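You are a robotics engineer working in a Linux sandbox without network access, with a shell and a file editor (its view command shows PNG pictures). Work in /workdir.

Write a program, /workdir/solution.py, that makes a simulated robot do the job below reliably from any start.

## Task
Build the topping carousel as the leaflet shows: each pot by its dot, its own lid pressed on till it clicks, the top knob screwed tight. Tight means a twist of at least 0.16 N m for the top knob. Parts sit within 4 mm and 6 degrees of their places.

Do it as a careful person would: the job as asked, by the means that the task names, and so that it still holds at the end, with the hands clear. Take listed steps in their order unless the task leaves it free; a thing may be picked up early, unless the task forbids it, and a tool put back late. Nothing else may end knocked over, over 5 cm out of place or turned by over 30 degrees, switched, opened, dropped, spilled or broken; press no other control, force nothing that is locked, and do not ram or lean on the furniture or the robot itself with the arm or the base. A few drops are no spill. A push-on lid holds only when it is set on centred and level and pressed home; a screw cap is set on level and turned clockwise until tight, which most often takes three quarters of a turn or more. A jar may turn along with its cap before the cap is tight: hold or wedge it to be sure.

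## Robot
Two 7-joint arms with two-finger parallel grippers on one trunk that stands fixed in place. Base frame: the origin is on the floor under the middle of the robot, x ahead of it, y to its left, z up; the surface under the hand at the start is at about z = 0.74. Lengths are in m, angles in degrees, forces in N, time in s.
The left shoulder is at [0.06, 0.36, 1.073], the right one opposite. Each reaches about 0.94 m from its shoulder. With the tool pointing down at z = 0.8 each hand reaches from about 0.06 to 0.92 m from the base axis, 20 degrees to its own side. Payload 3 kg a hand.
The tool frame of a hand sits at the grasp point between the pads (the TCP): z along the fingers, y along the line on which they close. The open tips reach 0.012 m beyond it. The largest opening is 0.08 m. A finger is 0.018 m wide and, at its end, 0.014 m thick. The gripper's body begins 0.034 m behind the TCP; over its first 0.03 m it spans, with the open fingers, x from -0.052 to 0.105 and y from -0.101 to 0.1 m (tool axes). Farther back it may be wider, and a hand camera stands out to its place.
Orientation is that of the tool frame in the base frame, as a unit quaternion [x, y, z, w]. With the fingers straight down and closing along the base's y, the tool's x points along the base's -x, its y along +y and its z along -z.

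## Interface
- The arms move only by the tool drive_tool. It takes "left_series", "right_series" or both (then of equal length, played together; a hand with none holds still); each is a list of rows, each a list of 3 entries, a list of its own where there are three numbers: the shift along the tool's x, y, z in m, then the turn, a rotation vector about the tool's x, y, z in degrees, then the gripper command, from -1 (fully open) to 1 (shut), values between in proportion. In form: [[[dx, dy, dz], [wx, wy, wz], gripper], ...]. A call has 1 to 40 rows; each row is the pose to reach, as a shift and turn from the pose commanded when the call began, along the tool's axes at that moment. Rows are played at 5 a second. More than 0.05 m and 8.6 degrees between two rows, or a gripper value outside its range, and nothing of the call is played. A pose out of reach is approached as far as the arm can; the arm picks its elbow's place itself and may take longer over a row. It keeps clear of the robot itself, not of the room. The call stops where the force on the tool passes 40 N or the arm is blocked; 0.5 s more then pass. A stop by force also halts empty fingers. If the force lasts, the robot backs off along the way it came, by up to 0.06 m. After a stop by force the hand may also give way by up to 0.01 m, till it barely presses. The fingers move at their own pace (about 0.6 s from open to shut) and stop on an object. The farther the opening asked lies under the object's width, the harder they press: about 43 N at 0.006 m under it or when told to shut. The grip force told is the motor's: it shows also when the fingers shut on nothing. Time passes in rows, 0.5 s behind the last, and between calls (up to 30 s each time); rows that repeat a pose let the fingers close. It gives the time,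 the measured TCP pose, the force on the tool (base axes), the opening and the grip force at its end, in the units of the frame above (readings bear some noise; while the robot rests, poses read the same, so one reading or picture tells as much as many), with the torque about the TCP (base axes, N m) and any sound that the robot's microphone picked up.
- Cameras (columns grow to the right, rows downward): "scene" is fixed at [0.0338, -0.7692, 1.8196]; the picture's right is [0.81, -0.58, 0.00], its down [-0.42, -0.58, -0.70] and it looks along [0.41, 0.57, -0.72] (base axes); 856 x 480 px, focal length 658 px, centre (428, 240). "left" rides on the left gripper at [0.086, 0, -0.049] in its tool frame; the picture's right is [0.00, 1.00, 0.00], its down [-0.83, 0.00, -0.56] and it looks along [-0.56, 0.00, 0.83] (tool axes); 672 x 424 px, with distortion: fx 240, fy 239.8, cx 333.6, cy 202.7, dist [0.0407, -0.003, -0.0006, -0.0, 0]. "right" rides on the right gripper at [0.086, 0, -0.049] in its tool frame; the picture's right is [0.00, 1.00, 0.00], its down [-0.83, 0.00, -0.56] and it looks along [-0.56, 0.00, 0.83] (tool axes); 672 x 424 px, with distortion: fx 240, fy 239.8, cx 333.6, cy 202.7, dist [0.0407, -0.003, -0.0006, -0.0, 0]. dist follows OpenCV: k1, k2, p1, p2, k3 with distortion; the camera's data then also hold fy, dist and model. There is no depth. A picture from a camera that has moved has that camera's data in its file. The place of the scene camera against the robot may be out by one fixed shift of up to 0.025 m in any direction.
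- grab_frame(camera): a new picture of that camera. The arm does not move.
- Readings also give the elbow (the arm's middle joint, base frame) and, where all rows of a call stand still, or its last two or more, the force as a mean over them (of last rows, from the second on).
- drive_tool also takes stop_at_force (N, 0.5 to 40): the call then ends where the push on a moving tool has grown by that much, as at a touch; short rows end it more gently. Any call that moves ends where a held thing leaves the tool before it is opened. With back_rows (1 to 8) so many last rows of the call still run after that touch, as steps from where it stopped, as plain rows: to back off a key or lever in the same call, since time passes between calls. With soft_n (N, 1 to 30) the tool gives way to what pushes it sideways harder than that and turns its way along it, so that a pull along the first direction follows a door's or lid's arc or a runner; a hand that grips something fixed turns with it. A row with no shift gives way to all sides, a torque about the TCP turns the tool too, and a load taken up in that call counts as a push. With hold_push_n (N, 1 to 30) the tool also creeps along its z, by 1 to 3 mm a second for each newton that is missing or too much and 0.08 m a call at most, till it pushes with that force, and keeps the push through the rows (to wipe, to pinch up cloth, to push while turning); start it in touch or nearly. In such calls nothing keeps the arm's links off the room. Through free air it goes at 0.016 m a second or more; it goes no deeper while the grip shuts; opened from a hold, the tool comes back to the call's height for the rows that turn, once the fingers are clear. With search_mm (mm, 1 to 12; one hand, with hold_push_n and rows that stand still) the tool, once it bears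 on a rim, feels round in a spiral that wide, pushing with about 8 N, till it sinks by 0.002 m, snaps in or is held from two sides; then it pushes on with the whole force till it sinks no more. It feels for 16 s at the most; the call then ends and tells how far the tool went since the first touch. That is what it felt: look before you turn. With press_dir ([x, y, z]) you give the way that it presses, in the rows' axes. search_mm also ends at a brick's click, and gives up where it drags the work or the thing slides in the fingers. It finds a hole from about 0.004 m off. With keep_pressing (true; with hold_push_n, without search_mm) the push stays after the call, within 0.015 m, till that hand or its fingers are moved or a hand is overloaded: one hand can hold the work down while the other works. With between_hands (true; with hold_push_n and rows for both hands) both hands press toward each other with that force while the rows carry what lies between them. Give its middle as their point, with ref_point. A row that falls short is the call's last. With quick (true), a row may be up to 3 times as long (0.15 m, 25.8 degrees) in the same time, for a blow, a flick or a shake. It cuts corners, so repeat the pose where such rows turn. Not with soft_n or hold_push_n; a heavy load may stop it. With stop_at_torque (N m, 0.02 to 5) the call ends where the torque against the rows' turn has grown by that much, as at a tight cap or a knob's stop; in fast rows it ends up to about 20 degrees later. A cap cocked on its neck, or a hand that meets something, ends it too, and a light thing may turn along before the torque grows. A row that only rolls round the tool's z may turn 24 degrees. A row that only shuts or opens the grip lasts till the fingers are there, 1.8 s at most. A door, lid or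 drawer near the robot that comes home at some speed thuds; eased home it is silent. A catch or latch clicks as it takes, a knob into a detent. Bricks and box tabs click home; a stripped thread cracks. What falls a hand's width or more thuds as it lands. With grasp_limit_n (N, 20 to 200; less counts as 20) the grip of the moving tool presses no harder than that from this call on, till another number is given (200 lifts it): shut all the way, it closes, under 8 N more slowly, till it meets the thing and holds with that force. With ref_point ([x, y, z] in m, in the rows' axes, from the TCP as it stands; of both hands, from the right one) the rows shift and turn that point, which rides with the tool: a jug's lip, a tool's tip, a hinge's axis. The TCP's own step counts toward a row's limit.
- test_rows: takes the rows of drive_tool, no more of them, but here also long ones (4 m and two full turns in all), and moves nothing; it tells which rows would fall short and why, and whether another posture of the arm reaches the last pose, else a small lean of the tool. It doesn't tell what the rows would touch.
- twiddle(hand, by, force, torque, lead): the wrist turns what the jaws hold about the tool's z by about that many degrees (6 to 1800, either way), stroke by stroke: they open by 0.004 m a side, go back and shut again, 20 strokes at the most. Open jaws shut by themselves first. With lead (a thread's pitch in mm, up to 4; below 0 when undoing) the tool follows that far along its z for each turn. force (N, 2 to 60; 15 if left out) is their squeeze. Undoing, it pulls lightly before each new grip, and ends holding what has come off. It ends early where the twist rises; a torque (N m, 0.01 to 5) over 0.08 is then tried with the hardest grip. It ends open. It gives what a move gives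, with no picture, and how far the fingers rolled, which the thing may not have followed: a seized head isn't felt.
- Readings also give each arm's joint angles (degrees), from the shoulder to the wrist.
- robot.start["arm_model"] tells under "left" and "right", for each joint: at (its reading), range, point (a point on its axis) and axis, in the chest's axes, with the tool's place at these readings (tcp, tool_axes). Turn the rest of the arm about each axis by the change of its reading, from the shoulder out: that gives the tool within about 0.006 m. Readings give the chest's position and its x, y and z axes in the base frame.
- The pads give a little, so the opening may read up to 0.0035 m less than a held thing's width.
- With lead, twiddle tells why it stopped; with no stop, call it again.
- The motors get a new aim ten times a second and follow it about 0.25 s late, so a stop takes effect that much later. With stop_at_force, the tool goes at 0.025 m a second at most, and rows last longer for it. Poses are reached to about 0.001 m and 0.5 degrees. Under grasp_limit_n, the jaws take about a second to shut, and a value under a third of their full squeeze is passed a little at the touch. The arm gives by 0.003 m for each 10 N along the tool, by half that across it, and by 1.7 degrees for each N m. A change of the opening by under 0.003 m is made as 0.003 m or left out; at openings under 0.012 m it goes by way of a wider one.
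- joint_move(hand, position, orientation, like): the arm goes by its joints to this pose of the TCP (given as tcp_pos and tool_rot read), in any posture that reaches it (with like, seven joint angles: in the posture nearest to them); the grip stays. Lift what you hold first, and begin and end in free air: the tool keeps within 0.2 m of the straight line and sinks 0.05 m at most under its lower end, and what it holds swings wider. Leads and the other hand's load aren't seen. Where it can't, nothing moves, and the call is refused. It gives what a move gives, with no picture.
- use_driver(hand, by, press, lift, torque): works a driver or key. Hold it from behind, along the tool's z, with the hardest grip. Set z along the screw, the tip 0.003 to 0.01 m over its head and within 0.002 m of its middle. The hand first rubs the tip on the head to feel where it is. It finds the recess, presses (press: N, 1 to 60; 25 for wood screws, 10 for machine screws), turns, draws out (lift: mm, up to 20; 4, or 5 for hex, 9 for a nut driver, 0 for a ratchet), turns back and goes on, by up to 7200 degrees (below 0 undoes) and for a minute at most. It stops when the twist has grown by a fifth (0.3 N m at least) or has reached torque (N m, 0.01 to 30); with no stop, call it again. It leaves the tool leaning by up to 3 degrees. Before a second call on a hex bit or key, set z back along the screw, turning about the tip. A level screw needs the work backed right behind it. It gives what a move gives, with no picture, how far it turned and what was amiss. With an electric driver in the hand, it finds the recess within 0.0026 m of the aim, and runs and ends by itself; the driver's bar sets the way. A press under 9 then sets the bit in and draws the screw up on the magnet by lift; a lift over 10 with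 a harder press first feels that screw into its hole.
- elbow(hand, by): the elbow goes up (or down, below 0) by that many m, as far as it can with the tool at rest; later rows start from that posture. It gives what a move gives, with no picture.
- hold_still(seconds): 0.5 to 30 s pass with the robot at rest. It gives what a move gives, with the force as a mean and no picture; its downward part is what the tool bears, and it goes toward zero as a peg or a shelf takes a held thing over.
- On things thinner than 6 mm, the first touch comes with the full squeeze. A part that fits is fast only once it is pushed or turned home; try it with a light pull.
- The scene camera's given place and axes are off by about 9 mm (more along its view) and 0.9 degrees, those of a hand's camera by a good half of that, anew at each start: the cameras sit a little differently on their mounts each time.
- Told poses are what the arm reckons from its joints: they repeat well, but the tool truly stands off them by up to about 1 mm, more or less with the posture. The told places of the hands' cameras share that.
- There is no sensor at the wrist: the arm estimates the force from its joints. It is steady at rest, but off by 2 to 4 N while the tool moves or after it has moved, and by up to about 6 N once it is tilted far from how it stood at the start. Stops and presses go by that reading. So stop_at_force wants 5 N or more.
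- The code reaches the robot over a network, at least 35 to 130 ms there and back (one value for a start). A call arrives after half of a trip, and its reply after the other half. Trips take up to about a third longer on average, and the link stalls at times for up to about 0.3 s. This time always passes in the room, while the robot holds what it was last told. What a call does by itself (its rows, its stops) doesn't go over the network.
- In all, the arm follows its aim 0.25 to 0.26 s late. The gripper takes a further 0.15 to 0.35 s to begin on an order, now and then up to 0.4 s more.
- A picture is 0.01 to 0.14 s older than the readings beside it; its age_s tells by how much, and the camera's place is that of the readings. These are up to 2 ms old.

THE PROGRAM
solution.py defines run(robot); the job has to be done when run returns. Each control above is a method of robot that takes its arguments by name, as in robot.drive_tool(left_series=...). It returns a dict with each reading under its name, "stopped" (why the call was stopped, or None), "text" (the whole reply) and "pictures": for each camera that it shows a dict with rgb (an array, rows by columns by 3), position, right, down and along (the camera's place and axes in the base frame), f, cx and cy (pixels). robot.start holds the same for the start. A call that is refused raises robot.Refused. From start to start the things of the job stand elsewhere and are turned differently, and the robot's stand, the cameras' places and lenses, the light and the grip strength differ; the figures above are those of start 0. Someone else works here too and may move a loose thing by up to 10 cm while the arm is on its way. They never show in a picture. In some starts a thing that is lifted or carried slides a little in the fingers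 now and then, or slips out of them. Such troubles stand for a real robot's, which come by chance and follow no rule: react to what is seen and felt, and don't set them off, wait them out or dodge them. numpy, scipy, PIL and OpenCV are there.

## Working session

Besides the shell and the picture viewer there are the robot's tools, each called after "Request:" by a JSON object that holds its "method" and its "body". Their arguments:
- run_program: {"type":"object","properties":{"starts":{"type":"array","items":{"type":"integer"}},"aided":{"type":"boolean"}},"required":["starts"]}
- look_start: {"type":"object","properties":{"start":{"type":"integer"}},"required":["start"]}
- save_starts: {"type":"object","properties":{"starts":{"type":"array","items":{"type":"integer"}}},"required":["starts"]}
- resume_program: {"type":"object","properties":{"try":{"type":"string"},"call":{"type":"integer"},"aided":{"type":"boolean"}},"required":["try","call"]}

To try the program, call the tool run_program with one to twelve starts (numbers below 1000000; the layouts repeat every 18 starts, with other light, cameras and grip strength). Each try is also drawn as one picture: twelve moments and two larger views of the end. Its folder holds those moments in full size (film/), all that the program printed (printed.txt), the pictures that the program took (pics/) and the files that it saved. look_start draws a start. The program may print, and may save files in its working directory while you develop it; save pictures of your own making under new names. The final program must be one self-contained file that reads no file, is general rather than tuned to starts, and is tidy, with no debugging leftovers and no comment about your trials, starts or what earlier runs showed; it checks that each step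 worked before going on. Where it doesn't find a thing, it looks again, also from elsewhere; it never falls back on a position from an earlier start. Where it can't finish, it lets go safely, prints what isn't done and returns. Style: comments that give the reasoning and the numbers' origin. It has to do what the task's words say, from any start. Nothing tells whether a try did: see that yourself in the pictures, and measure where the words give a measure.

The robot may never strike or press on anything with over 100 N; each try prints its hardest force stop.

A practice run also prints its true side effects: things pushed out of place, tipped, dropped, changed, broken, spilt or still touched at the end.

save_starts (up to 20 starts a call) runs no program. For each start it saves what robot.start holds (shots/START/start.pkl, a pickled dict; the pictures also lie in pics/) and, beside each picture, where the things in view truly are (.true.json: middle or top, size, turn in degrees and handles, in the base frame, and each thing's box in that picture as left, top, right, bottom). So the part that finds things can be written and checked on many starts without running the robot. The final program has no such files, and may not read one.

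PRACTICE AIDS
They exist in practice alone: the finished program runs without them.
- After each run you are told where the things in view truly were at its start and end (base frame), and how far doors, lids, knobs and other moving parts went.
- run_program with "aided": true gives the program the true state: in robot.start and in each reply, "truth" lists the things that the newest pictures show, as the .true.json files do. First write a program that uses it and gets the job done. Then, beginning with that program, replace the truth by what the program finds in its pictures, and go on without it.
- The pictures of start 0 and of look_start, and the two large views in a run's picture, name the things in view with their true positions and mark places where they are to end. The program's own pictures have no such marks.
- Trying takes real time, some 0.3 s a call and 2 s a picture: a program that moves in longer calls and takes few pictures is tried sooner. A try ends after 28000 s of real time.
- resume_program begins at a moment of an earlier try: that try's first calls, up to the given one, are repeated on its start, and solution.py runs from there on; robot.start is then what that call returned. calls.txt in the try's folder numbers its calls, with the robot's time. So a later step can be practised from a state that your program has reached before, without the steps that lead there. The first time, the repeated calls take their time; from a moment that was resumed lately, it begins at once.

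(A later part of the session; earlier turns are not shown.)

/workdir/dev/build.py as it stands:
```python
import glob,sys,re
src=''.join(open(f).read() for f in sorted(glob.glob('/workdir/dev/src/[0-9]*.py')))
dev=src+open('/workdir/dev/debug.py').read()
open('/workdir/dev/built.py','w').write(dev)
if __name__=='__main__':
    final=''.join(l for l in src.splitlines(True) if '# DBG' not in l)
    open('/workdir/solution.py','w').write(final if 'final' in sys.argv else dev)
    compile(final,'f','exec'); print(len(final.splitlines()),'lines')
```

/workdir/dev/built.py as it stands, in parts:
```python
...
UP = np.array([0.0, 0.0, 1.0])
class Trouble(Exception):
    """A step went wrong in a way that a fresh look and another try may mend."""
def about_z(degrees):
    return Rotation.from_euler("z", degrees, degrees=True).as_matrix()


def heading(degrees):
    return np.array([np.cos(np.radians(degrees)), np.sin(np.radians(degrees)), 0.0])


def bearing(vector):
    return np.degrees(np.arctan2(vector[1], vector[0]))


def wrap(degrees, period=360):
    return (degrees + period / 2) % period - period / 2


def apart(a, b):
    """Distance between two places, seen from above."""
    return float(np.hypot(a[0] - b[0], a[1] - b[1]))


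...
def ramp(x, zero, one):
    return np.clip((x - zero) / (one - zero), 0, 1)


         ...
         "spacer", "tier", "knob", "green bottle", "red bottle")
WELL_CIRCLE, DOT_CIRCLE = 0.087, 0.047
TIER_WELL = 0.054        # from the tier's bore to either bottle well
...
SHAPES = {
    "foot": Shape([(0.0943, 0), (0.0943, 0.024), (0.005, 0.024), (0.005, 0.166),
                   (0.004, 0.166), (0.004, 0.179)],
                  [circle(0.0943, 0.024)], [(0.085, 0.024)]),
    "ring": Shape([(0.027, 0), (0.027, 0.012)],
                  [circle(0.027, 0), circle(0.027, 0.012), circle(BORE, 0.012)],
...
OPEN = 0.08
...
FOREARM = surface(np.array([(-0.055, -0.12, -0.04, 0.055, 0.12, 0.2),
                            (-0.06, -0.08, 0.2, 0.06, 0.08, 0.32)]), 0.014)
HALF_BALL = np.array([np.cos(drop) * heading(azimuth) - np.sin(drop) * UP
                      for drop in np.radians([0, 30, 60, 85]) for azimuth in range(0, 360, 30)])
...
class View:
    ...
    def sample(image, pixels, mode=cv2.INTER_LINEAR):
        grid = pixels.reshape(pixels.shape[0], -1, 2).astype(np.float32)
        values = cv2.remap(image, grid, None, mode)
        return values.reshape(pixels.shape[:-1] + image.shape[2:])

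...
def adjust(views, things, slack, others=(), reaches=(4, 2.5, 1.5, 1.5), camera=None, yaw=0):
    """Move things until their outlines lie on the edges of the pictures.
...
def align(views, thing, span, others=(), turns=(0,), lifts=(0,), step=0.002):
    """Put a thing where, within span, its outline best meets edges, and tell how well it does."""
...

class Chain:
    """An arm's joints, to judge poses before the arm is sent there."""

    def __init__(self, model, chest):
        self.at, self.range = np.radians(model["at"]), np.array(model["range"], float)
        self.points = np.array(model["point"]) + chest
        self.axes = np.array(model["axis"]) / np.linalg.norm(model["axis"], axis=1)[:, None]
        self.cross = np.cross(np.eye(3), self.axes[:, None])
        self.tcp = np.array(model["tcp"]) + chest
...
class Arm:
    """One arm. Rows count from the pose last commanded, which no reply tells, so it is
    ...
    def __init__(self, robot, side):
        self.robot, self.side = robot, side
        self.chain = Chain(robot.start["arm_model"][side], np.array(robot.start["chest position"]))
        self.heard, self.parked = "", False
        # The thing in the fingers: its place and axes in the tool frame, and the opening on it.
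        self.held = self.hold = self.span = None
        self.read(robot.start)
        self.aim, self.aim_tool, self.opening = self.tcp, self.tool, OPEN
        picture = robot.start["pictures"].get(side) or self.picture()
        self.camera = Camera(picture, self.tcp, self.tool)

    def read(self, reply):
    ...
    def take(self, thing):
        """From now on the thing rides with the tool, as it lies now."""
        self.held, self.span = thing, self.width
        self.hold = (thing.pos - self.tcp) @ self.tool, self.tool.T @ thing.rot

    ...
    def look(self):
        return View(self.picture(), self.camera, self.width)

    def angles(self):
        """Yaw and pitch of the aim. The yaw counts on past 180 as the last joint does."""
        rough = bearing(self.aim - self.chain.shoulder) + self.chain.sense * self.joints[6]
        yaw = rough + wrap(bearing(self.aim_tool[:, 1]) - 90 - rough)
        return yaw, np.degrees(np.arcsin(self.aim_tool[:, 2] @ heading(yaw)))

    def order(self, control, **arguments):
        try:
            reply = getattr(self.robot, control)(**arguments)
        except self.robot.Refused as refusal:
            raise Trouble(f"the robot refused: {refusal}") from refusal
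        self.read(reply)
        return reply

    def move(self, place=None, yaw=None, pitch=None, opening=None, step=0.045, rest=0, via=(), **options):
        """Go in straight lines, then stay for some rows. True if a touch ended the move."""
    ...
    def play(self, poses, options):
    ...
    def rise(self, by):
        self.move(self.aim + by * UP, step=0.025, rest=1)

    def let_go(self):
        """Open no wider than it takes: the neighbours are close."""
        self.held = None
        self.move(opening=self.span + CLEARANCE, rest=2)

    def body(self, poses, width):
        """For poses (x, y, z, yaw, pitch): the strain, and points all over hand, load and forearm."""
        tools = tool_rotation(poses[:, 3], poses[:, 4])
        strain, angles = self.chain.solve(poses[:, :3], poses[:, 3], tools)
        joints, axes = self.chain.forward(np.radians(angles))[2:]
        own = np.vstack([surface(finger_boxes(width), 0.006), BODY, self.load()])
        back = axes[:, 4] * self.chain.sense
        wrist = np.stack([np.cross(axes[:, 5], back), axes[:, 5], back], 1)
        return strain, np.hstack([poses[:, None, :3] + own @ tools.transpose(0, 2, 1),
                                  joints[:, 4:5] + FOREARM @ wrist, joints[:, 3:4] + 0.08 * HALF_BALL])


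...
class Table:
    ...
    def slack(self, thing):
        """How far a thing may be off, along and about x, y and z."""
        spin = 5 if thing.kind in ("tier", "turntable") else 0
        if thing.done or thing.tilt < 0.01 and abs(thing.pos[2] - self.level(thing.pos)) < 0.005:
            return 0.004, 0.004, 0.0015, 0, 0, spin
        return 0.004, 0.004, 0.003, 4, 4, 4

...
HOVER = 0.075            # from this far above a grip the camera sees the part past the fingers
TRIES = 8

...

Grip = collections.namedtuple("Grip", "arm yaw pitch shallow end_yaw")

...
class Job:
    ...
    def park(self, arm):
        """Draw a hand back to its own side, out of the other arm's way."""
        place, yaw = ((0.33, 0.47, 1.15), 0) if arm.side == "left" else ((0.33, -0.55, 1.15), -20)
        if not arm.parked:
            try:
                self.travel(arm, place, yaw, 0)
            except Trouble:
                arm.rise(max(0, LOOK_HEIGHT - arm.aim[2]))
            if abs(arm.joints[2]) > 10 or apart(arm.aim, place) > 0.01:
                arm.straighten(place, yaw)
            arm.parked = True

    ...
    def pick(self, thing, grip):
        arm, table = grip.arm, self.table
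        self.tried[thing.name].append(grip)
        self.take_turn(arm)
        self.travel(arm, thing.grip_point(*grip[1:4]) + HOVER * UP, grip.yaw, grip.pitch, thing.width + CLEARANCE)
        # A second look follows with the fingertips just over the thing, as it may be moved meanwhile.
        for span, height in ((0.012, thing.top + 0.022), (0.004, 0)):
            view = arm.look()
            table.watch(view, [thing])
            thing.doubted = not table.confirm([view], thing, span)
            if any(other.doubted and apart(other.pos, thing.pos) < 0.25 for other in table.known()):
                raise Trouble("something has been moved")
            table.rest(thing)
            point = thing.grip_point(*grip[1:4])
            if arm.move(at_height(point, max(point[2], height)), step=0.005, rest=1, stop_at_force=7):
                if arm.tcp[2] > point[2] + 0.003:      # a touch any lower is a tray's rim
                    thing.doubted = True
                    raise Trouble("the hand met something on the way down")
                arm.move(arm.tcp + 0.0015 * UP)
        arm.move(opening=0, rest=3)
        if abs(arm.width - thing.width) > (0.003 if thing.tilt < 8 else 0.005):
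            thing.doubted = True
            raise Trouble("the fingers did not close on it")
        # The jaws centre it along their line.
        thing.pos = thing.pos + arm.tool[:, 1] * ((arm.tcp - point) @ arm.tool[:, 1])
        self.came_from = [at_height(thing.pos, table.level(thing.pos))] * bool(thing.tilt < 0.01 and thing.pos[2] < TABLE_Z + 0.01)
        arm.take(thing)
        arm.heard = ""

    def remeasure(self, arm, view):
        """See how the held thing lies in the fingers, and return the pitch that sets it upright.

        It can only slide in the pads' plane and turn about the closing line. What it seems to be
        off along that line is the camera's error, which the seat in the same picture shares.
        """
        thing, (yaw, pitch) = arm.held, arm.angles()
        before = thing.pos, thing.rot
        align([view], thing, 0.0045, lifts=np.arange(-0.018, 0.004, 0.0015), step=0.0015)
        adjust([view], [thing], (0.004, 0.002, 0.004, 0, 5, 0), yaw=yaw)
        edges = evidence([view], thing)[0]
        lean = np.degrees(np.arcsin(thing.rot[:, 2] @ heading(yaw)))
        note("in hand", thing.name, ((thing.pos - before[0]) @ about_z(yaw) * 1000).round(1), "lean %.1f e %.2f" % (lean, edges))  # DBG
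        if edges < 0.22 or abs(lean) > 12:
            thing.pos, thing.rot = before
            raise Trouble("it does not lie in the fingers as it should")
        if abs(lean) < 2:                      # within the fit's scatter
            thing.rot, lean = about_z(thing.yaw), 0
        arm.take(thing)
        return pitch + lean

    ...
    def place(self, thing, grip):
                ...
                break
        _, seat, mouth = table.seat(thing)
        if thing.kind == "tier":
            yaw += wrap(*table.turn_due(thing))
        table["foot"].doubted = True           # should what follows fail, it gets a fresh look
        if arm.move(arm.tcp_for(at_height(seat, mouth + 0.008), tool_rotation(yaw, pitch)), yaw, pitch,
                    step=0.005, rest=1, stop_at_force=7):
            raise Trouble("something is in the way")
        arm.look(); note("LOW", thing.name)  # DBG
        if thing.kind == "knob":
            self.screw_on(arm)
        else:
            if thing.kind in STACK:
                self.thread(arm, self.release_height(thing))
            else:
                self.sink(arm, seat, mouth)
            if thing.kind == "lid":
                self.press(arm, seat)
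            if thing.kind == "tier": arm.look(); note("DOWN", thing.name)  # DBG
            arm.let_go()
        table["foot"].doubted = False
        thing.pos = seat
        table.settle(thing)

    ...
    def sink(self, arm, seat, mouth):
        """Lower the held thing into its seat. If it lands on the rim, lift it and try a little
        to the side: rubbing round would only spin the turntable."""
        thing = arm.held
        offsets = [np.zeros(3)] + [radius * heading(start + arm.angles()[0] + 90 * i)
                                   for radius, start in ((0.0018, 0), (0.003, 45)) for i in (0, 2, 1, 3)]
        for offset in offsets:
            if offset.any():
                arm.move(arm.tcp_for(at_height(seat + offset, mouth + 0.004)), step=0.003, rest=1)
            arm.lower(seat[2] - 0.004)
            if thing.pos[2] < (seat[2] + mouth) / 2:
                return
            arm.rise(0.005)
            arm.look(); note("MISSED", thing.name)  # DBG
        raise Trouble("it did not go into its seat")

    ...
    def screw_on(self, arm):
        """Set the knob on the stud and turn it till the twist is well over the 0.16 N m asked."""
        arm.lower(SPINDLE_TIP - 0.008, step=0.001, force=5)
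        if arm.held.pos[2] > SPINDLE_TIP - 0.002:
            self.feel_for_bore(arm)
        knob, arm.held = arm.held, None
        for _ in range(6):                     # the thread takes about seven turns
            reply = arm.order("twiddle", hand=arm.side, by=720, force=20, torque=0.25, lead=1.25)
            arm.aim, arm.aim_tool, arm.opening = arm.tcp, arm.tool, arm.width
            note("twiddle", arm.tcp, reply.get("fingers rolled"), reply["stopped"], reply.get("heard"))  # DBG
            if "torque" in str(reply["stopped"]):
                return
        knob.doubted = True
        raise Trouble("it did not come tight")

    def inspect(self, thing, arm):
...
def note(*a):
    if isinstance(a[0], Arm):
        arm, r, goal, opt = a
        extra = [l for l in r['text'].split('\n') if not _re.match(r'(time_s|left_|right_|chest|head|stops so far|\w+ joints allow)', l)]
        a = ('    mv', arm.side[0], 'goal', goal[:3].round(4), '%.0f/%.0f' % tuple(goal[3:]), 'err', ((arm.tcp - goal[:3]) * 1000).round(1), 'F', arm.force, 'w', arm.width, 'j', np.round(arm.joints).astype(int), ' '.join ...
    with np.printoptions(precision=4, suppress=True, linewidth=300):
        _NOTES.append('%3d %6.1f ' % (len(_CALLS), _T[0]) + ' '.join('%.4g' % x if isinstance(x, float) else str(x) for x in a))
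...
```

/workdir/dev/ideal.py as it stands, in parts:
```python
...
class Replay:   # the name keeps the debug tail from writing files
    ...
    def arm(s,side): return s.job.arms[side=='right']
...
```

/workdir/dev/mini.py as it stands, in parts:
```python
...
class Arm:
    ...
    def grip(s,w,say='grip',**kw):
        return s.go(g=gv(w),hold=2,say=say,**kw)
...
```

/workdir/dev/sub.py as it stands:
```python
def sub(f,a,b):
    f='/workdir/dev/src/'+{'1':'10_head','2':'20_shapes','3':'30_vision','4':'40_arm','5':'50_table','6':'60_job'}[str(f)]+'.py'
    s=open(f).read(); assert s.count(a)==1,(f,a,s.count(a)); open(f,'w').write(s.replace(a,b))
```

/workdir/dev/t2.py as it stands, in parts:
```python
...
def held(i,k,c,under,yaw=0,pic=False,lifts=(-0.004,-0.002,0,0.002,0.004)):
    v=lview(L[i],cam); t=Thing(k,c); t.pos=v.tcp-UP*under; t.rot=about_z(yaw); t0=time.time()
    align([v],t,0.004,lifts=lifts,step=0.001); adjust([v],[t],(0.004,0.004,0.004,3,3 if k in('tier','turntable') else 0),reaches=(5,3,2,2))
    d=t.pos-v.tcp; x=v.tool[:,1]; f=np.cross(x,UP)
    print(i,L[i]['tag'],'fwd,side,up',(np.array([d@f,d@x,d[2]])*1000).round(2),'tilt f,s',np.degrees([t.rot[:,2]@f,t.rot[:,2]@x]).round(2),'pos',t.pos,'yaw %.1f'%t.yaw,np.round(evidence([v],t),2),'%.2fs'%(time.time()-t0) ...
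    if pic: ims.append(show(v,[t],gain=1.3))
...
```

```bash
cd /workdir/dev; cp -r src src_v2; python3 - <<'E'
from sub import sub
# 1 yaw of the flat parts in the fingers
sub(6,'''        It can only slide in the pads' plane and turn about the closing line. What it seems to be
        off along that line is the camera's error, which the seat in the same picture shares.
        """''','''        It can slide in the pads' plane, turn about the closing line, and roll between the pads as
        they shut. What it seems to be off along that line is the camera's error, which the seat
        in the same picture shares.
        """''')
sub(6,'''        align([view], thing, 0.0045, lifts=np.arange(-0.018, 0.004, 0.0015), step=0.0015)
        adjust([view], [thing], (0.004, 0.002, 0.004, 0, 5, 0), yaw=yaw)''','''        spin = 6 * (thing.kind in FLAT)
        align([view], thing, 0.0045, (), range(-spin, spin + 1, 2), np.arange(-0.018, 0.004, 0.0015), 0.0015)
        adjust([view], [thing], (0.004, 0.002, 0.004, 0, 5, spin), yaw=yaw)''')
sub(6,'''        if edges < 0.22 or abs(lean) > 12:''','''        # Pitching the hand makes up for a lean, except for the knob, which is turned about the tool's z.
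        if edges < 0.22 or abs(lean) > (3.5 if thing.kind == "knob" else 12):''')
sub(6,'''        if abs(lean) < 2:                      # within the fit's scatter''','''        if abs(lean) < 3.5 or abs(lean) < 0:''')
sub(6,'''        if abs(lean) < 3.5 or abs(lean) < 0:''','''        if abs(lean) < 2 or thing.kind == "knob":      # within the fit's scatter''')
sub(2,'''WELL_CIRCLE, DOT''','''FLAT = ("turntable", "tier")                   # the two wide parts, whose yaw matters
WELL_CIRCLE, DOT''')
sub(5,'''spin = 5 if thing.kind in ("tier", "turntable") else 0''','''spin = 5 * (thing.kind in FLAT)''')
sub(5,'''thing.kind in ("tier", "turntable")
        spins''','''thing.kind in FLAT
        spins''')
# 2 the other arm
sub(4,'''class Chain:''','''# Where a hand waits while the other one works, and its yaw there.
PARKING = {"left": (np.array([0.33, 0.47, 1.15]), 0), "right": (np.array([0.33, -0.55, 1.15]), -20)}


class Chain:''')
sub(4,'''        self.heard, self.parked = "", False
''','''        self.heard, self.parked = "", False
        # The other arm's shoulder and the middle of its parked hand.
        self.neighbour = np.array([self.chain.shoulder * [1, -1, 1],
                                   PARKING["right" if side == "left" else "left"][0] + 0.08 * UP])
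''')
sub(4,'''        return strain, np.hstack([poses[:, None, :3] + own @ tools.transpose(0, 2, 1),
                                  joints[:, 4:5] + FOREARM @ wrist, joints[:, 3:4] + 0.08 * HALF_BALL])''','''        points = np.hstack([poses[:, None, :3] + own @ tools.transpose(0, 2, 1),
                            joints[:, 4:5] + FOREARM @ wrist, joints[:, 3:4] + 0.08 * HALF_BALL])
        # Shoulder and hand are each about 0.1 m in radius, and the controller keeps a gap to them.
        near = np.linalg.norm(points[:, ::7, None] - self.neighbour, axis=3).min((1, 2))
        return strain + 8 * ramp(near, 0.2, 0.13), points''')
sub(6,'''((0.33, 0.47, 1.15), 0) if arm.side == "left" else ((0.33, -0.55, 1.15), -20)''','''PARKING[arm.side]''')
# 3 order of offsets
sub(6,'''        offsets = [np.zeros(3)] + [radius * heading(start + arm.angles()[0] + 90 * i)
                                   for radius, start in ((0.0018, 0), (0.003, 45)) for i in (0, 2, 1, 3)]
        for offset in offsets:
''','''        for offset in 0.0016 * np.array(NUDGES) @ about_z(arm.angles()[0]).T:
''')
sub(6,'''Grip = collections''','''# Where to try a seat next, in steps of about its play. A picture tells least about the distance
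# along the camera's view, the first axis here.
NUDGES = ((0, 0, 0), (-1, 0, 0), (1, 0, 0), (0, 1, 0), (0, -1, 0), (-2, 0, 0), (-1.3, 1.3, 0), (-1.3, -1.3, 0), (2, 0, 0))

Grip = collections''')
sub(6,'''TRIES = 8''','''TRIES = 12''')
sub(6,'''            arm.rise(0.005)
            arm.look(); note("MISSED", thing.name)  # DBG
''','''            arm.rise(0.005)
''')
sub(6,'''        arm.look(); note("LOW", thing.name)  # DBG
''','')
sub(6,'''            if thing.kind == "tier": arm.look(); note("DOWN", thing.name)  # DBG
''','')
# 4 knob
sub(4,'''    def let_go(self):''','''    def twiddle(self, degrees, torque):
        """Turn the knob along its M8 thread (1.25 mm a turn). True if that torque ended it."""
        reply = self.order("twiddle", hand=self.side, by=degrees, force=20, torque=torque,
                           lead=1.25 * np.sign(degrees))
        self.aim, self.aim_tool, self.opening = self.tcp, self.tool, self.width
        note("twiddle", self.tcp, self.width, reply.get("fingers rolled"), reply["stopped"], reply.get("heard"), reply[f"{self.side}_torque"], reply["text"][-200:].split("strokes")[-1].replace("\\n", "|"))  # DBG
        return "torque" in str(reply["stopped"])

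    def let_go(self):''')
sub(6,'''        for _ in range(6):                     # the thread takes about seven turns
            reply = arm.order("twiddle", hand=arm.side, by=720, force=20, torque=0.25, lead=1.25)
            arm.aim, arm.aim_tool, arm.opening = arm.tcp, arm.tool, arm.width
            note("twiddle", arm.tcp, reply.get("fingers rolled"), reply["stopped"], reply.get("heard"))  # DBG
            if "torque" in str(reply["stopped"]):
                return
        knob.doubted = True
        raise Trouble("it did not come tight")
''','''        for _ in range(6):                     # the thread takes six turns
            # A knob that is truly tight meets the same twist again at once.
            if arm.twiddle(720, TIGHT) and arm.twiddle(30, TIGHT):
                return
        knob.doubted = True
        raise Trouble("it did not come tight")

    def unscrew(self, arm):
        """Back the knob off the stud; pulled as it is, it might lift the whole carousel."""
        for _ in range(3):
            arm.twiddle(-1440, 2 * TIGHT)
            if arm.width < SHAPES["knob"].grip[1] + 0.002:     # the hand ends holding it
                arm.opening = 0
                return
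        raise Trouble("it does not come off the stud")
''')
sub(6,'''"""Set the knob on the stud and turn it till the twist is well over the 0.16 N m asked."""''','''"""Set the knob on the stud and turn it till it is tight."""''')
sub(6,'''TRIES = 12''','''TIGHT = 0.25             # N m: the 0.16 asked, and a margin as the arm only estimates torque
TRIES = 12''')
sub(6,'''        arm.take(thing)
        arm.heard = ""
''','''        arm.take(thing)
        arm.heard = ""
        if thing.kind == "knob" and apart(thing.pos, table["foot"].pos) < 0.006:
            self.unscrew(arm)
''')
s=open('build.py').read()
s=s.replace("open('/workdir/dev/built.py'","open('/workdir/dev/built.py'").replace("final if 'final' in sys.argv else dev)","final if 'final' in sys.argv else dev+(open('/workdir/dev/faults.py').read() if 'faults' in sys.argv else ''))")
open('build.py','w').write(s)
E
cat > faults.py <<'E'

# ---- development only: let go of some parts on the way, to practise the recovery
import random as _random
_DROPS = []
_order = Arm.order
def _order_drop(self, control, **kw):
    rows = kw.get(self.side + '_series')
    if control == 'drive_tool' and len(kw) == 1 and self.held and self.held.name in _DROPS and len(rows) > 12 and np.linalg.norm(rows[-1][0]) > 0.1:
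        _DROPS.remove(self.held.name)
        k = _random.randint(max(4, len(rows) // 3), len(rows) - 4)
        note('DROP', self.held.name, k, len(rows))
        rows = [[r[0], r[1], 1.0 if i < k else float(np.clip(1 - 2 * (self.span + 0.012) / OPEN, -1, 1))] for i, r in enumerate(rows[:k + 4])]
        r = _order(self, control, **{self.side + '_series': rows})
        note('   at', self.tcp, r.get('heard'))
        r = _order(self, control, **{self.side + '_series': [[[0, 0, 0], [0, 0, 0], 1.0]] * 4})
        return dict(r, stopped='dropped')
    return _order(self, control, **kw)
Arm.order = _order_drop
_build = Job.build
def _build_drop(self):
    _random.seed(int(self.arms[0].tcp[0] * 1e4) + SEED)
    _DROPS[:] = _random.sample(CANDIDATES, COUNT)
    print('drops', _DROPS)
    _build(self)
Job.build = _build_drop
_inspect = Job.inspect
_AGAIN = [True]
def _inspect_knob(self, thing, arm):
    if thing.kind == 'knob' and _AGAIN and KNOB_TEST:
        _AGAIN.pop()
        yaw = arm.angles()[0]
        r = arm.order('hold_still', seconds=1); note('TORQUE open', r[arm.side + '_torque'])
        arm.move(opening=0, rest=4)
        for d in (0, 1, 2, 3, 4, 5, 6, 8, 10, 13, 16, 20):
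            arm.move(yaw=yaw + d, rest=2)
            r = arm.order('hold_still', seconds=0.5); note('TORQUE', d, '%.1f' % wrap(bearing(arm.tool[:, 1]) - 90 - yaw), r[arm.side + '_torque'])
        arm.move(opening=0.048, rest=3)
        r = arm.order('hold_still', seconds=1); note('TORQUE open', r[arm.side + '_torque'])
        _inspect(self, thing, arm)
        thing.done = False
        return
    _inspect(self, thing, arm)
Job.inspect = _inspect_knob
SEED, COUNT, KNOB_TEST = 0, 4, True
CANDIDATES = ['ring', 'yellow lid', 'green lid', 'red lid', 'spacer', 'tier', 'knob', 'green bottle', 'red bottle']
E
python3 build.py faults; cd ..; python3 dev/ideal.py 2 2>&1 | tail -5
```

```text
1808 lines
2 29s ok extra {'ring': 1}  
```

Request:
{"method": "run_program", "body": {"starts": [9,10,11,12,14,15], "aided": true}}

```text
start 9: the program ran to its end; ended at 912 s after 396 calls; force stops 0; side effects: none; picture: runs/024_start9/film.png
truly, at the start (base frame, m): marble foot middle [0.619, 0.252, 0.829], turned -90.0 degrees; bearing ring middle [0.766, 0.648, 0.75], turned -90.0 degrees; turntable middle [0.606, 0.508, 0.764], turned -90.0 degrees; salsa pot middle [0.603, -0.044, 0.765], turned -90.0 degrees; sour cream pot middle [0.685, 0.038, 0.765], turned -90.0 degrees; guacamole pot middle [0.521, 0.038, 0.765], turned -90.0 degrees; cheese dip pot middle [0.685, -0.044, 0.765], turned -90.0 degrees; pickled onion pot middle [0.603, 0.038, 0.765], turned -90.0 degrees; sweet corn pot middle [0.521, -0.044, 0.765], turned -90.0 degrees; spacer column middle [0.502, 0.705, 0.77], turned -61.0 degrees; bottle tier middle [0.773, 0.49, 0.759], turned -90.0 degrees; red sauce bottle middle [0.756, 0.007, 0.789], turned 22.0 degrees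; green sauce bottle middle [0.88, -0.051, 0.785], turned 60.0 degrees; red lid middle [0.66, -0.32, 0.747], turned -135.0 degrees; white lid middle [0.603, -0.126, 0.751], turned -90.0 degrees; green lid middle [0.768, -0.206, 0.751], turned 3.0 degrees
truly, at the end (base frame, m): marble foot middle [0.619, 0.252, 0.829], turned -90.0 degrees; turntable middle [0.619, 0.252, 0.796], turned -89.0 degrees; salsa pot middle [0.619, 0.165, 0.802], turned -90.0 degrees; sour cream pot middle [0.695, 0.211, 0.802], turned -137.0 degrees; cheese dip pot middle [0.616, 0.339, 0.802], turned 141.0 degrees; pickled onion pot middle [0.543, 0.294, 0.802], turned -88.0 degrees; sweet corn pot middle [0.545, 0.208, 0.802], turned -30.0 degrees; spacer column middle [0.618, 0.252, 0.846], turned -61.0 degrees; bottle tier middle [0.669, 0.257, 0.817], turned -88.0 degrees; red sauce bottle middle [0.756, 0.007, 0.789], turned 22.0 degrees; green sauce bottle middle [0.88, -0.051, 0.785], turned 60.0 degrees; red lid middle [0.619, 0.165, 0.82], turned -136.0 degrees; white lid middle [0.695, 0.211, 0.82], turned -39.0 degrees; green lid middle [0.694, 0.298, 0.82], turned 5.0 degrees; orange lid middle [0.616, 0.339, 0.82], turned -40.0 degrees; purple lid middle [0.543, 0.294, 0.82], turned -89.0 degrees
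drops ['knob', 'yellow lid', 'tier', 'green lid']
yellow lid: it slipped out of the fingers
green lid: it slipped out of the fingers
white lid: it did not go into its seat
tier: it slipped out of the fingers
tier: no hand could get at it
tier: no hand could get at it
tier: no hand could get at it
tier: no hand could get at it
tier: no hand could get at it
tier: no hand could get at it
tier: no hand could get at it
tier: no hand could get at it
tier: no hand could get at it
tier: no hand could get at it
tier: no hand could get at it
Not done: tier, knob, green bottle, red bottle

start 10: the program ran to its end; ended at 2716 s after 598 calls; force stops 0; side effects: none; picture: runs/024_start10/film.png
truly, at the start (base frame, m): marble foot middle [0.644, 0.281, 0.829], turned -107.0 degrees; bearing ring middle [0.716, 0.816, 0.746], turned 51.0 degrees; turntable middle [0.654, 0.547, 0.764], turned -90.0 degrees; salsa pot middle [0.661, 0.009, 0.765], turned -89.0 degrees; sour cream pot middle [0.755, 0.1, 0.765], turned -137.0 degrees; guacamole pot middle [0.35, 0.158, 0.761], turned 105.0 degrees; cheese dip pot middle [0.743, 0.01, 0.765], turned -89.0 degrees; pickled onion pot middle [0.66, 0.091, 0.765], turned -89.0 degrees; sweet corn pot middle [0.579, 0.008, 0.765], turned -89.0 degrees; spacer column middle [0.814, 0.778, 0.77], turned 143.0 degrees; bottle tier middle [0.821, 0.528, 0.759], turned -90.0 degrees; red sauce bottle middle [0.599, 0.087, 0.789], turned -1.0 degrees; green sauce bottle middle [0.587, -0.155, 0.789], turned 149.0 degrees; red lid middle [0.551, -0.296, 0.747], turned 118.0 degrees; white lid middle [0.661, -0.073, 0.751], turned -89.0 degrees; green lid middle [0.744, -0.154, 0.751], turned -89.0 degrees
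truly, at the end (base frame, m): turntable middle [0.644, 0.282, 0.796], turned -88.0 degrees; sour cream pot middle [0.72, 0.241, 0.802], turned -135.0 degrees; guacamole pot middle [0.717, 0.327, 0.802], turned 108.0 degrees; pickled onion pot middle [0.569, 0.323, 0.802], turned -87.0 degrees; sweet corn pot middle [0.57, 0.237, 0.802], turned -107.0 degrees; bottle tier middle [0.644, 0.282, 0.89], turned -87.0 degrees; red sauce bottle middle [0.641, 0.336, 0.925], turned -126.0 degrees; green sauce bottle middle [0.646, 0.227, 0.925], turned -92.0 degrees; red lid middle [0.647, 0.195, 0.82], turned 119.0 degrees; white lid middle [0.72, 0.241, 0.82], turned -87.0 degrees; green lid middle [0.717, 0.327, 0.82], turned -84.0 degrees; orange lid middle [0.641, 0.368, 0.82], turned -48.0 degrees; purple lid middle [0.569, 0.323, 0.82], turned -87.0 degrees; yellow lid middle [0.57, 0.237, 0.82], turned 13.0 degrees; top knob middle [0.644, 0.282, 0.921], turned 1.0 degrees
drops ['red bottle', 'green bottle', 'yellow lid', 'tier']
yellow lid: it slipped out of the fingers
tier: it slipped out of the fingers
knob: it does not come off the stud
knob: it did not come tight
knob: it does not come off the stud
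green bottle: it slipped out of the fingers
red bottle: it slipped out of the fingers
The carousel is built.

start 11: the program ran to its end; ended at 1712 s after 848 calls; force stops 0; side effects: none; picture: runs/024_start11/film.png
truly, at the start (base frame, m): marble foot middle [0.661, 0.179, 0.829], turned 125.0 degrees; bearing ring middle [0.55, 0.691, 0.746], turned -166.0 degrees; turntable middle [0.606, 0.458, 0.764], turned -90.0 degrees; salsa pot middle [0.603, -0.094, 0.765], turned -90.0 degrees; sour cream pot middle [0.71, -0.021, 0.765], turned 115.0 degrees; guacamole pot middle [0.393, 0.013, 0.761], turned 4.0 degrees; cheese dip pot middle [0.685, -0.094, 0.765], turned -90.0 degrees; pickled onion pot middle [0.603, -0.012, 0.765], turned -90.0 degrees; sweet corn pot middle [0.521, -0.094, 0.765], turned -90.0 degrees; spacer column middle [0.736, 0.721, 0.77], turned 151.0 degrees; bottle tier middle [0.773, 0.44, 0.759], turned -90.0 degrees; red sauce bottle middle [0.772, -0.252, 0.789], turned -176.0 degrees; green sauce bottle middle [0.913, -0.091, 0.785], turned -47.0 degrees; red lid middle [0.51, -0.356, 0.747], turned -81.0 degrees; white lid middle [0.603, -0.176, 0.751], turned -90.0 degrees; green lid middle [0.693, -0.261, 0.751], turned 58.0 degrees
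truly, at the end (base frame, m): marble foot middle [0.661, 0.179, 0.829], turned 125.0 degrees; turntable middle [0.66, 0.179, 0.796], turned -81.0 degrees; salsa pot middle [0.675, 0.095, 0.802], turned -93.0 degrees; cheese dip pot middle [0.646, 0.264, 0.802], turned -52.0 degrees; pickled onion pot middle [0.58, 0.21, 0.802], turned -79.0 degrees; sweet corn pot middle [0.594, 0.124, 0.802], turned -20.0 degrees; spacer column middle [0.736, 0.721, 0.77], turned 151.0 degrees; bottle tier middle [0.773, 0.44, 0.759], turned -90.0 degrees; red sauce bottle middle [0.772, -0.252, 0.789], turned -176.0 degrees; green sauce bottle middle [0.913, -0.091, 0.785], turned -47.0 degrees; red lid middle [0.664, -0.01, 0.751], turned 94.0 degrees; white lid middle [0.742, 0.149, 0.82], turned -76.0 degrees; green lid middle [0.727, 0.235, 0.82], turned 104.0 degrees; orange lid middle [0.646, 0.264, 0.82], turned -27.0 degrees; purple lid middle [0.58, 0.21, 0.82], turned -77.0 degrees; yellow lid middle [0.594, 0.124, 0.82], turned 25.0 degrees
drops ['green bottle', 'tier', 'red bottle', 'red lid']
red lid: it slipped out of the fingers
red lid: it did not go into its seat
red lid: it did not go into its seat
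red lid: it did not go into its seat
red lid: it did not go into its seat
red lid: it did not go into its seat
red lid: it did not go into its seat
red lid: it did not go into its seat
red lid: it did not go into its seat
red lid: it did not go into its seat
red lid: it did not go into its seat
red lid: it did not go into its seat
Not done: red lid, spacer, tier, knob, green bottle, red bottle

start 12: the program ran to its end; ended at 1827 s after 535 calls; force stops 0; side effects: none; picture: runs/024_start12/film.png
truly, at the start (base frame, m): marble foot middle [0.587, 0.178, 0.829], turned 41.0 degrees; bearing ring middle [0.766, 0.598, 0.75], turned -90.0 degrees; turntable middle [0.606, 0.458, 0.764], turned -90.0 degrees; salsa pot middle [0.603, -0.094, 0.765], turned -90.0 degrees; sour cream pot middle [0.683, -0.003, 0.765], turned 94.0 degrees; guacamole pot middle [0.384, 0.034, 0.761], turned -133.0 degrees; cheese dip pot middle [0.685, -0.094, 0.765], turned -90.0 degrees; pickled onion pot middle [0.603, -0.012, 0.765], turned -90.0 degrees; sweet corn pot middle [0.521, -0.094, 0.765], turned -90.0 degrees; spacer column middle [0.564, 0.678, 0.77], turned -155.0 degrees; bottle tier middle [0.773, 0.44, 0.759], turned -90.0 degrees; red sauce bottle middle [0.75, 0.009, 0.789], turned -167.0 degrees; green sauce bottle middle [0.891, -0.058, 0.785], turned -25.0 degrees; red lid middle [0.437, -0.268, 0.747], turned 44.0 degrees; white lid middle [0.603, -0.176, 0.751], turned -90.0 degrees; green lid middle [0.778, -0.377, 0.747], turned 139.0 degrees
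truly, at the end (base frame, m): turntable middle [0.587, 0.178, 0.796], turned -92.0 degrees; salsa pot middle [0.584, 0.092, 0.802], turned -92.0 degrees; sour cream pot middle [0.66, 0.133, 0.802], turned -158.0 degrees; guacamole pot middle [0.664, 0.219, 0.802], turned -135.0 degrees; cheese dip pot middle [0.591, 0.264, 0.802], turned 139.0 degrees; pickled onion pot middle [0.514, 0.225, 0.802], turned -95.0 degrees; sweet corn pot middle [0.511, 0.138, 0.802], turned -32.0 degrees; spacer column middle [0.587, 0.178, 0.846], turned -144.0 degrees; bottle tier middle [0.587, 0.178, 0.89], turned -92.0 degrees; red sauce bottle middle [0.589, 0.231, 0.925], turned -167.0 degrees; green sauce bottle middle [0.585, 0.123, 0.925], turned 35.0 degrees; red lid middle [0.584, 0.092, 0.82], turned -25.0 degrees; white lid middle [0.66, 0.133, 0.82], turned -89.0 degrees; green lid middle [0.664, 0.219, 0.82], turned -170.0 degrees; orange lid middle [0.591, 0.264, 0.82], turned -51.0 degrees; purple lid middle [0.514, 0.225, 0.82], turned -89.0 degrees
drops ['spacer', 'knob', 'yellow lid', 'tier']
ring: something has been moved
ring: something has been moved
ring: something has been moved
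yellow lid: something has been moved
yellow lid: it slipped out of the fingers
spacer: it slipped out of the fingers
tier: it slipped out of the fingers
knob: it slipped out of the fingers
knob: it does not come off the stud
The carousel is built.

start 14: the program ran to its end; ended at 849 s after 362 calls; force stops 0; side effects: none; picture: runs/024_start14/film.png
truly, at the start (base frame, m): marble foot middle [0.613, 0.236, 0.829], turned 166.0 degrees; bearing ring middle [0.572, 0.791, 0.746], turned -99.0 degrees; turntable middle [0.606, 0.508, 0.764], turned -90.0 degrees; salsa pot middle [0.603, -0.044, 0.765], turned -90.0 degrees; sour cream pot middle [0.752, 0.032, 0.765], turned -86.0 degrees; guacamole pot middle [0.521, 0.038, 0.765], turned -90.0 degrees; cheese dip pot middle [0.685, -0.044, 0.765], turned -90.0 degrees; pickled onion pot middle [0.603, 0.038, 0.765], turned -90.0 degrees; sweet corn pot middle [0.521, -0.044, 0.765], turned -90.0 degrees; spacer column middle [0.403, 0.654, 0.77], turned -84.0 degrees; bottle tier middle [0.773, 0.49, 0.759], turned -90.0 degrees; red sauce bottle middle [0.876, 0.216, 0.785], turned -106.0 degrees; green sauce bottle middle [0.849, 0.013, 0.785], turned 129.0 degrees; red lid middle [0.51, -0.216, 0.751], turned 78.0 degrees; white lid middle [0.603, -0.126, 0.751], turned -90.0 degrees; green lid middle [0.761, -0.318, 0.747], turned 31.0 degrees
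truly, at the end (base frame, m): marble foot middle [0.613, 0.236, 0.829], turned 166.0 degrees; turntable middle [0.613, 0.236, 0.796], turned -91.0 degrees; salsa pot middle [0.613, 0.15, 0.802], turned -93.0 degrees; sour cream pot middle [0.687, 0.192, 0.802], turned -109.0 degrees; guacamole pot middle [0.689, 0.277, 0.802], turned -91.0 degrees; cheese dip pot middle [0.615, 0.322, 0.802], turned -61.0 degrees; pickled onion pot middle [0.54, 0.28, 0.802], turned -90.0 degrees; sweet corn pot middle [0.537, 0.193, 0.802], turned -30.0 degrees; spacer column middle [0.583, 0.239, 0.803], turned 159.0 degrees; bottle tier middle [0.773, 0.49, 0.759], turned -90.0 degrees; red sauce bottle middle [0.876, 0.216, 0.785], turned -106.0 degrees; green sauce bottle middle [0.849, 0.013, 0.785], turned 129.0 degrees; red lid middle [0.613, 0.15, 0.82], turned 78.0 degrees; white lid middle [0.687, 0.192, 0.82], turned -89.0 degrees; green lid middle [0.689, 0.277, 0.82], turned 32.0 degrees; orange lid middle [0.615, 0.322, 0.82], turned -39.0 degrees
drops ['red lid', 'tier', 'yellow lid', 'spacer']
yellow lid: it slipped out of the fingers
red lid: it slipped out of the fingers
spacer: it slipped out of the fingers
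spacer: a pose was out of reach
spacer: a pose was out of reach
spacer: a pose was out of reach
spacer: a pose was out of reach
spacer: a pose was out of reach
spacer: a pose was out of reach
spacer: a pose was out of reach
spacer: a pose was out of reach
spacer: a pose was out of reach
spacer: a pose was out of reach
spacer: a pose was out of reach
Not done: spacer, tier, knob, green bottle, red bottle

start 15: the program ran to its end; ended at 2144 s after 651 calls; force stops 0; side effects: none; picture: runs/024_start15/film.png
truly, at the start (base frame, m): marble foot middle [0.667, 0.174, 0.829], turned -95.0 degrees; bearing ring middle [0.816, 0.575, 0.75], turned -95.0 degrees; turntable middle [0.644, 0.45, 0.764], turned -95.0 degrees; salsa pot middle [0.653, -0.094, 0.765], turned -90.0 degrees; sour cream pot middle [0.805, -0.016, 0.765], turned -5.0 degrees; guacamole pot middle [0.571, -0.012, 0.765], turned -90.0 degrees; cheese dip pot middle [0.735, -0.094, 0.765], turned -90.0 degrees; pickled onion pot middle [0.653, -0.012, 0.765], turned -90.0 degrees; sweet corn pot middle [0.571, -0.094, 0.765], turned -90.0 degrees; spacer column middle [0.61, 0.744, 0.77], turned -32.0 degrees; bottle tier middle [0.809, 0.417, 0.759], turned -95.0 degrees; red sauce bottle middle [0.827, 0.107, 0.785], turned 145.0 degrees; green sauce bottle middle [0.43, -0.04, 0.785], turned -117.0 degrees; red lid middle [0.392, -0.18, 0.747], turned -145.0 degrees; white lid middle [0.653, -0.176, 0.751], turned -90.0 degrees; green lid middle [0.734, -0.267, 0.751], turned -87.0 degrees
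truly, at the end (base frame, m): turntable middle [0.666, 0.174, 0.796], turned -100.0 degrees; salsa pot middle [0.651, 0.089, 0.802], turned -94.0 degrees; sour cream pot middle [0.733, 0.119, 0.802], turned 2.0 degrees; guacamole pot middle [0.747, 0.204, 0.802], turned -95.0 degrees; cheese dip pot middle [0.682, 0.259, 0.802], turned -99.0 degrees; pickled onion pot middle [0.601, 0.23, 0.802], turned -95.0 degrees; sweet corn pot middle [0.585, 0.145, 0.802], turned -45.0 degrees; spacer column middle [0.667, 0.174, 0.846], turned -31.0 degrees; bottle tier middle [0.667, 0.174, 0.891], turned -98.0 degrees; red sauce bottle middle [0.847, 0.24, 0.758], turned -52.0 degrees; green sauce bottle middle [0.658, 0.119, 0.924], turned -85.0 degrees; red lid middle [0.651, 0.089, 0.82], turned -121.0 degrees; white lid middle [0.733, 0.119, 0.82], turned -9.0 degrees; green lid middle [0.747, 0.204, 0.82], turned -55.0 degrees; orange lid middle [0.682, 0.259, 0.82], turned -78.0 degrees; purple lid middle [0.601, 0.23, 0.82], turned -146.0 degrees
drops ['red bottle', 'ring', 'green bottle', 'red lid']
ring: it slipped out of the fingers
ring: something has been moved
ring: something has been moved
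ring: something has been moved
orange pot: it slipped out of the fingers
yellow lid: it slipped out of the fingers
purple lid: something has been moved
red lid: it slipped out of the fingers
tier: it slipped out of the fingers
knob: it does not come off the stud
knob: something has been moved
green bottle: it slipped out of the fingers
red bottle: it slipped out of the fingers
red bottle: no hand could get at it
red bottle: no hand could get at it
red bottle: no hand could get at it
red bottle: no hand could get at it
red bottle: no hand could get at it
red bottle: no hand could get at it
red bottle: no hand could get at it
red bottle: no hand could get at it
red bottle: no hand could get at it
red bottle: no hand could get at it
red bottle: no hand could get at it
Not done: red bottle
```

```bash
cd /workdir; grep -h "TORQUE\|twiddle\|TROUBLE knob\|SEATED knob\|fallen knob" runs/024_start10/notes.txt | cut -c1-260; echo; grep -h "TORQUE" runs/024_start12/notes.txt | cut -c1-100
```

```text
355  937.5 twiddle [0.6439 0.2807 0.9295] 0.0484 720 None None [0.06, -0.36, 0.13] : 6
356  992.6 twiddle [0.6441 0.2808 0.9289] 0.0481 720 None None [0.31, -0.05, 0.1] : 6
357 1048.2 twiddle [0.6441 0.2804 0.9274] 0.0481 720 None None [0.13, -0.04, 0.24] : 6
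358 1066.3 twiddle [0.6445 0.2816 0.9271] 0.0481 63 the twist at the wrist rose to the torque asked for None [0.12, -0.15, 0.1] : 2|stopped: the twist at the wrist rose to the torque asked for
359 1081.2 twiddle [0.6446 0.2808 0.9272] 0.0481 30 None None [0.41, 0.04, 0.07] : 2
360 1118.1 twiddle [0.6439 0.281  0.9281] 0.0476 61 the twist at the wrist rose to the torque asked for None [0.09, -0.08, 0.04] : 4|stopped: the twist at the wrist rose to the torque asked for
361 1132.8 twiddle [0.644  0.2806 0.9285] 0.0484 30 None None [0.16, 0.05, 0.05] : 2
362 1147.8 twiddle [0.6442 0.281  0.9291] 0.0484 18 the twist at the wrist rose to the torque asked for None [0.16, -0.17, 0.05] : 2|stopped: the twist at the wrist rose to the torque asked for
363 1161.1 twiddle [0.6443 0.2811 0.9293] 0.0484 1 the twist at the wrist rose to the torque asked for None [0.28, -0.25, 0.03] : 2|stopped: the twist at the wrist rose to the torque asked for
364 1162.7 TORQUE open [0.29, -0.25, 0.04]
367 1166.5 TORQUE 0 0.0 [0.3, -0.24, 0.04]
369 1168.7 TORQUE 1 0.5 [0.26, -0.25, -0.21]
371 1170.9 TORQUE 2 1.6 [0.29, -0.07, -0.13]
373 1173.2 TORQUE 3 2.8 [0.36, -0.11, -0.15]
375 1175.4 TORQUE 4 3.8 [0.36, -0.12, -0.16]
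377 1177.7 TORQUE 5 5.1 [0.41, -0.14, -0.03]
379 1180.0 TORQUE 6 6.0 [0.3, -0.08, -0.07]
381 1182.3 TORQUE 8 8.1 [0.25, -0.2, -0.22]
383 1184.5 TORQUE 10 9.8 [0.29, -0.07, -0.19]
385 1186.8 TORQUE 13 13.2 [0.21, -0.15, -0.06]
387 1189.0 TORQUE 16 16.2 [0.25, -0.24, -0.16]
389 1191.3 TORQUE 20 20.0 [0.41, -0.12, -0.12]
391 1194.4 TORQUE open [0.48, -0.12, -0.03]
393 1195.8 SEATED knob [0.2 0.3 1.4] tilt 0.0 turn 0.0
400 1274.8 twiddle [0.6439 0.2814 0.9267] 0.049 -980 None None [0.2, 0.18, 0.06] : 6
401 1339.4 twiddle [0.6442 0.2809 0.9304] 0.0481 -740 None None [0.14, -0.17, -0.01] : 5
402 1405.2 twiddle [0.6441 0.2804 0.9339] 0.0481 -700 None None [0.26, 0.14, 0.06] : 5
402 1405.2 TROUBLE knob it does not come off the stud
417 1434.0 fallen knob [0.6466 0.2799 0.9135] [0.0017 0.0221 0.9998] tilt 1 m 0.196
417 1434.0 SEATED knob [ 2.2 -1.   7.5] tilt 1.3 turn 0.0
427 1535.8 twiddle [0.6437 0.2815 0.9397] 0.049 -880 None None [0.01, -0.21, -0.12] : 6
428 1599.3 twiddle [0.6437 0.2809 0.9455] 0.0476 -540 None None [0.2, -0.25, 0.06] : 6
429 1617.9 twiddle [0.644  0.2813 0.9501] 0.0304 -180 it has come off its thread and is still held None [0.09, -0.21, -0.03] : 2|stopped: it has come off its thread and is still held
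435 1687.5 twiddle [0.6442 0.2807 0.943 ] 0.0473 720 None None [0.32, -0.01, 0.01] : 6
436 1742.9 twiddle [0.644  0.2806 0.9413] 0.0473 720 None None [0.37, 0.06, -0.01] : 6
437 1797.9 twiddle [0.6439 0.2817 0.941 ] 0.047 720 None None [0.02, -0.09, 0.07] : 6
438 1816.2 twiddle [0.6435 0.2818 0.9474] 0 41 the grip shut on nothing None [0.27, -0.18, 0.2] : 1|stopped: the grip shut on nothing
439 1818.2 twiddle [0.6435 0.2818 0.9474] 0 0 the jaws are shut, and hold nothing None [0.29, -0.18, 0.19] : 0|stopped: the jaws are shut, and hold nothing
440 1820.3 twiddle [0.6435 0.2818 0.9474] 0 0 the jaws are shut, and hold nothing None [0.29, -0.19, 0.19] : 0|stopped: the jaws are shut, and hold nothing
440 1820.3 TROUBLE knob it did not come tight
449 1837.2 fallen knob [0.6439 0.2811 0.907 ] [-0.0065 -0.0067  1.    ] tilt 1 m 0.338
449 1837.2 SEATED knob [-0.2 -0.2  1. ] tilt 0.5 turn 0.0
456 1927.4 twiddle [0.6438 0.2808 0.9261] 0.0484 -860 None None [0.23, -0.13, 0.07] : 6
457 1991.2 twiddle [0.644  0.2805 0.9287] 0.0484 -720 None None [0.04, -0.24, -0.12] : 5
458 2056.0 twiddle [0.644  0.2807 0.9303] 0.0484 -720 None None [0.33, 0.0, 0.1] : 5
458 2056.0 TROUBLE knob it does not come off the stud
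473 2084.9 fallen knob [0.6461 0.2807 0.9137] [-0.0016  0.004   1.    ] tilt 0 m 0.202
473 2084.9 SEATED knob [ 2.  -0.7  7.7] tilt 0.2 turn 0.0
481 2144.5 twiddle [0.6435 0.2808 0.9329] 0.0487 -149 it turns too hard, or the strokes slip, at about 0.47 N m None [0.29, -0.18, 0.18]  slip, at about 0.47 N m
482 2174.5 twiddle [0.6435 0.2812 0.9346] 0.0493 -145 the twist at the wrist rose to the torque asked for None [0.18, 0.06, -0.05] : 4|stopped: the twist at the wrist rose to the torque asked for
483 2209.2 twiddle [0.6434 0.2822 0.9399] 0.0313 -320 it has come off its thread and is still held None [-0.06, -0.16, 0.0] : 5|stopped: it has come off its thread and is still held
489 2278.9 twiddle [0.6439 0.2814 0.9324] 0.0484 720 None None [0.17, -0.06, 0.19] : 6
490 2324.4 twiddle [0.6438 0.2812 0.9297] 0.0481 720 None None [0.17, 0.29, -0.1] : 5
491 2379.0 twiddle [0.6437 0.2816 0.9274] 0.0487 720 None None [-0.04, -0.11, -0.09] : 5
492 2406.1 twiddle [0.6435 0.2817 0.9273] 0.049 42 the twist at the wrist rose to the torque asked for None [0.15, 0.06, 0.0] : 2|stopped: the twist at the wrist rose to the torque asked for
493 2412.8 twiddle [0.6439 0.2815 0.9272] 0.0481 30 None None [0.24, -0.02, -0.06] : 1
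494 2427.6 twiddle [0.6438 0.2812 0.9273] 0.0481 22 the twist at the wrist rose to the torque asked for None [0.3, -0.29, 0.23] : 2|stopped: the twist at the wrist rose to the torque asked for
495 2441.4 twiddle [0.6439 0.2814 0.9273] 0.0484 2 the twist at the wrist rose to the torque asked for None [-0.01, 0.04, 0.02] : 2|stopped: the twist at the wrist rose to the torque asked for
497 2442.8 SEATED knob [-0.  -1.  -0.3] tilt 0.0 turn 0.0

431 1222.5 TORQUE open [0.29, -0.02, -0.05]
434 1226.2 TORQUE 0 -0.1 [0.13, -0.02, -0.02]
436 1228.5 TORQUE 1 0.5 [0.15, -0.06, -0.29]
438 1230.7 TORQUE 2 1.5 [0.01, 0.0, -0.34]
440 1232.9 TORQUE 3 2.6 [0.15, -0.03, -0.23]
442 1235.1 TORQUE 4 3.6 [0.22, -0.04, -0.34]
444 1237.3 TORQUE 5 4.6 [0.2, 0.06, -0.34]
446 1239.5 TORQUE 6 5.7 [0.14, 0.06, -0.35]
448 1241.8 TORQUE 8 8.1 [0.13, 0.18, -0.15]
450 1244.0 TORQUE 10 9.8 [0.01, 0.08, -0.19]
452 1246.2 TORQUE 13 13.3 [0.12, 0.24, -0.06]
454 1248.4 TORQUE 16 16.2 [0.39, 0.13, -0.24]
456 1250.6 TORQUE 20 20.4 [0.04, -0.02, -0.08]
458 1253.7 TORQUE open [0.04, -0.04, -0.02]
```

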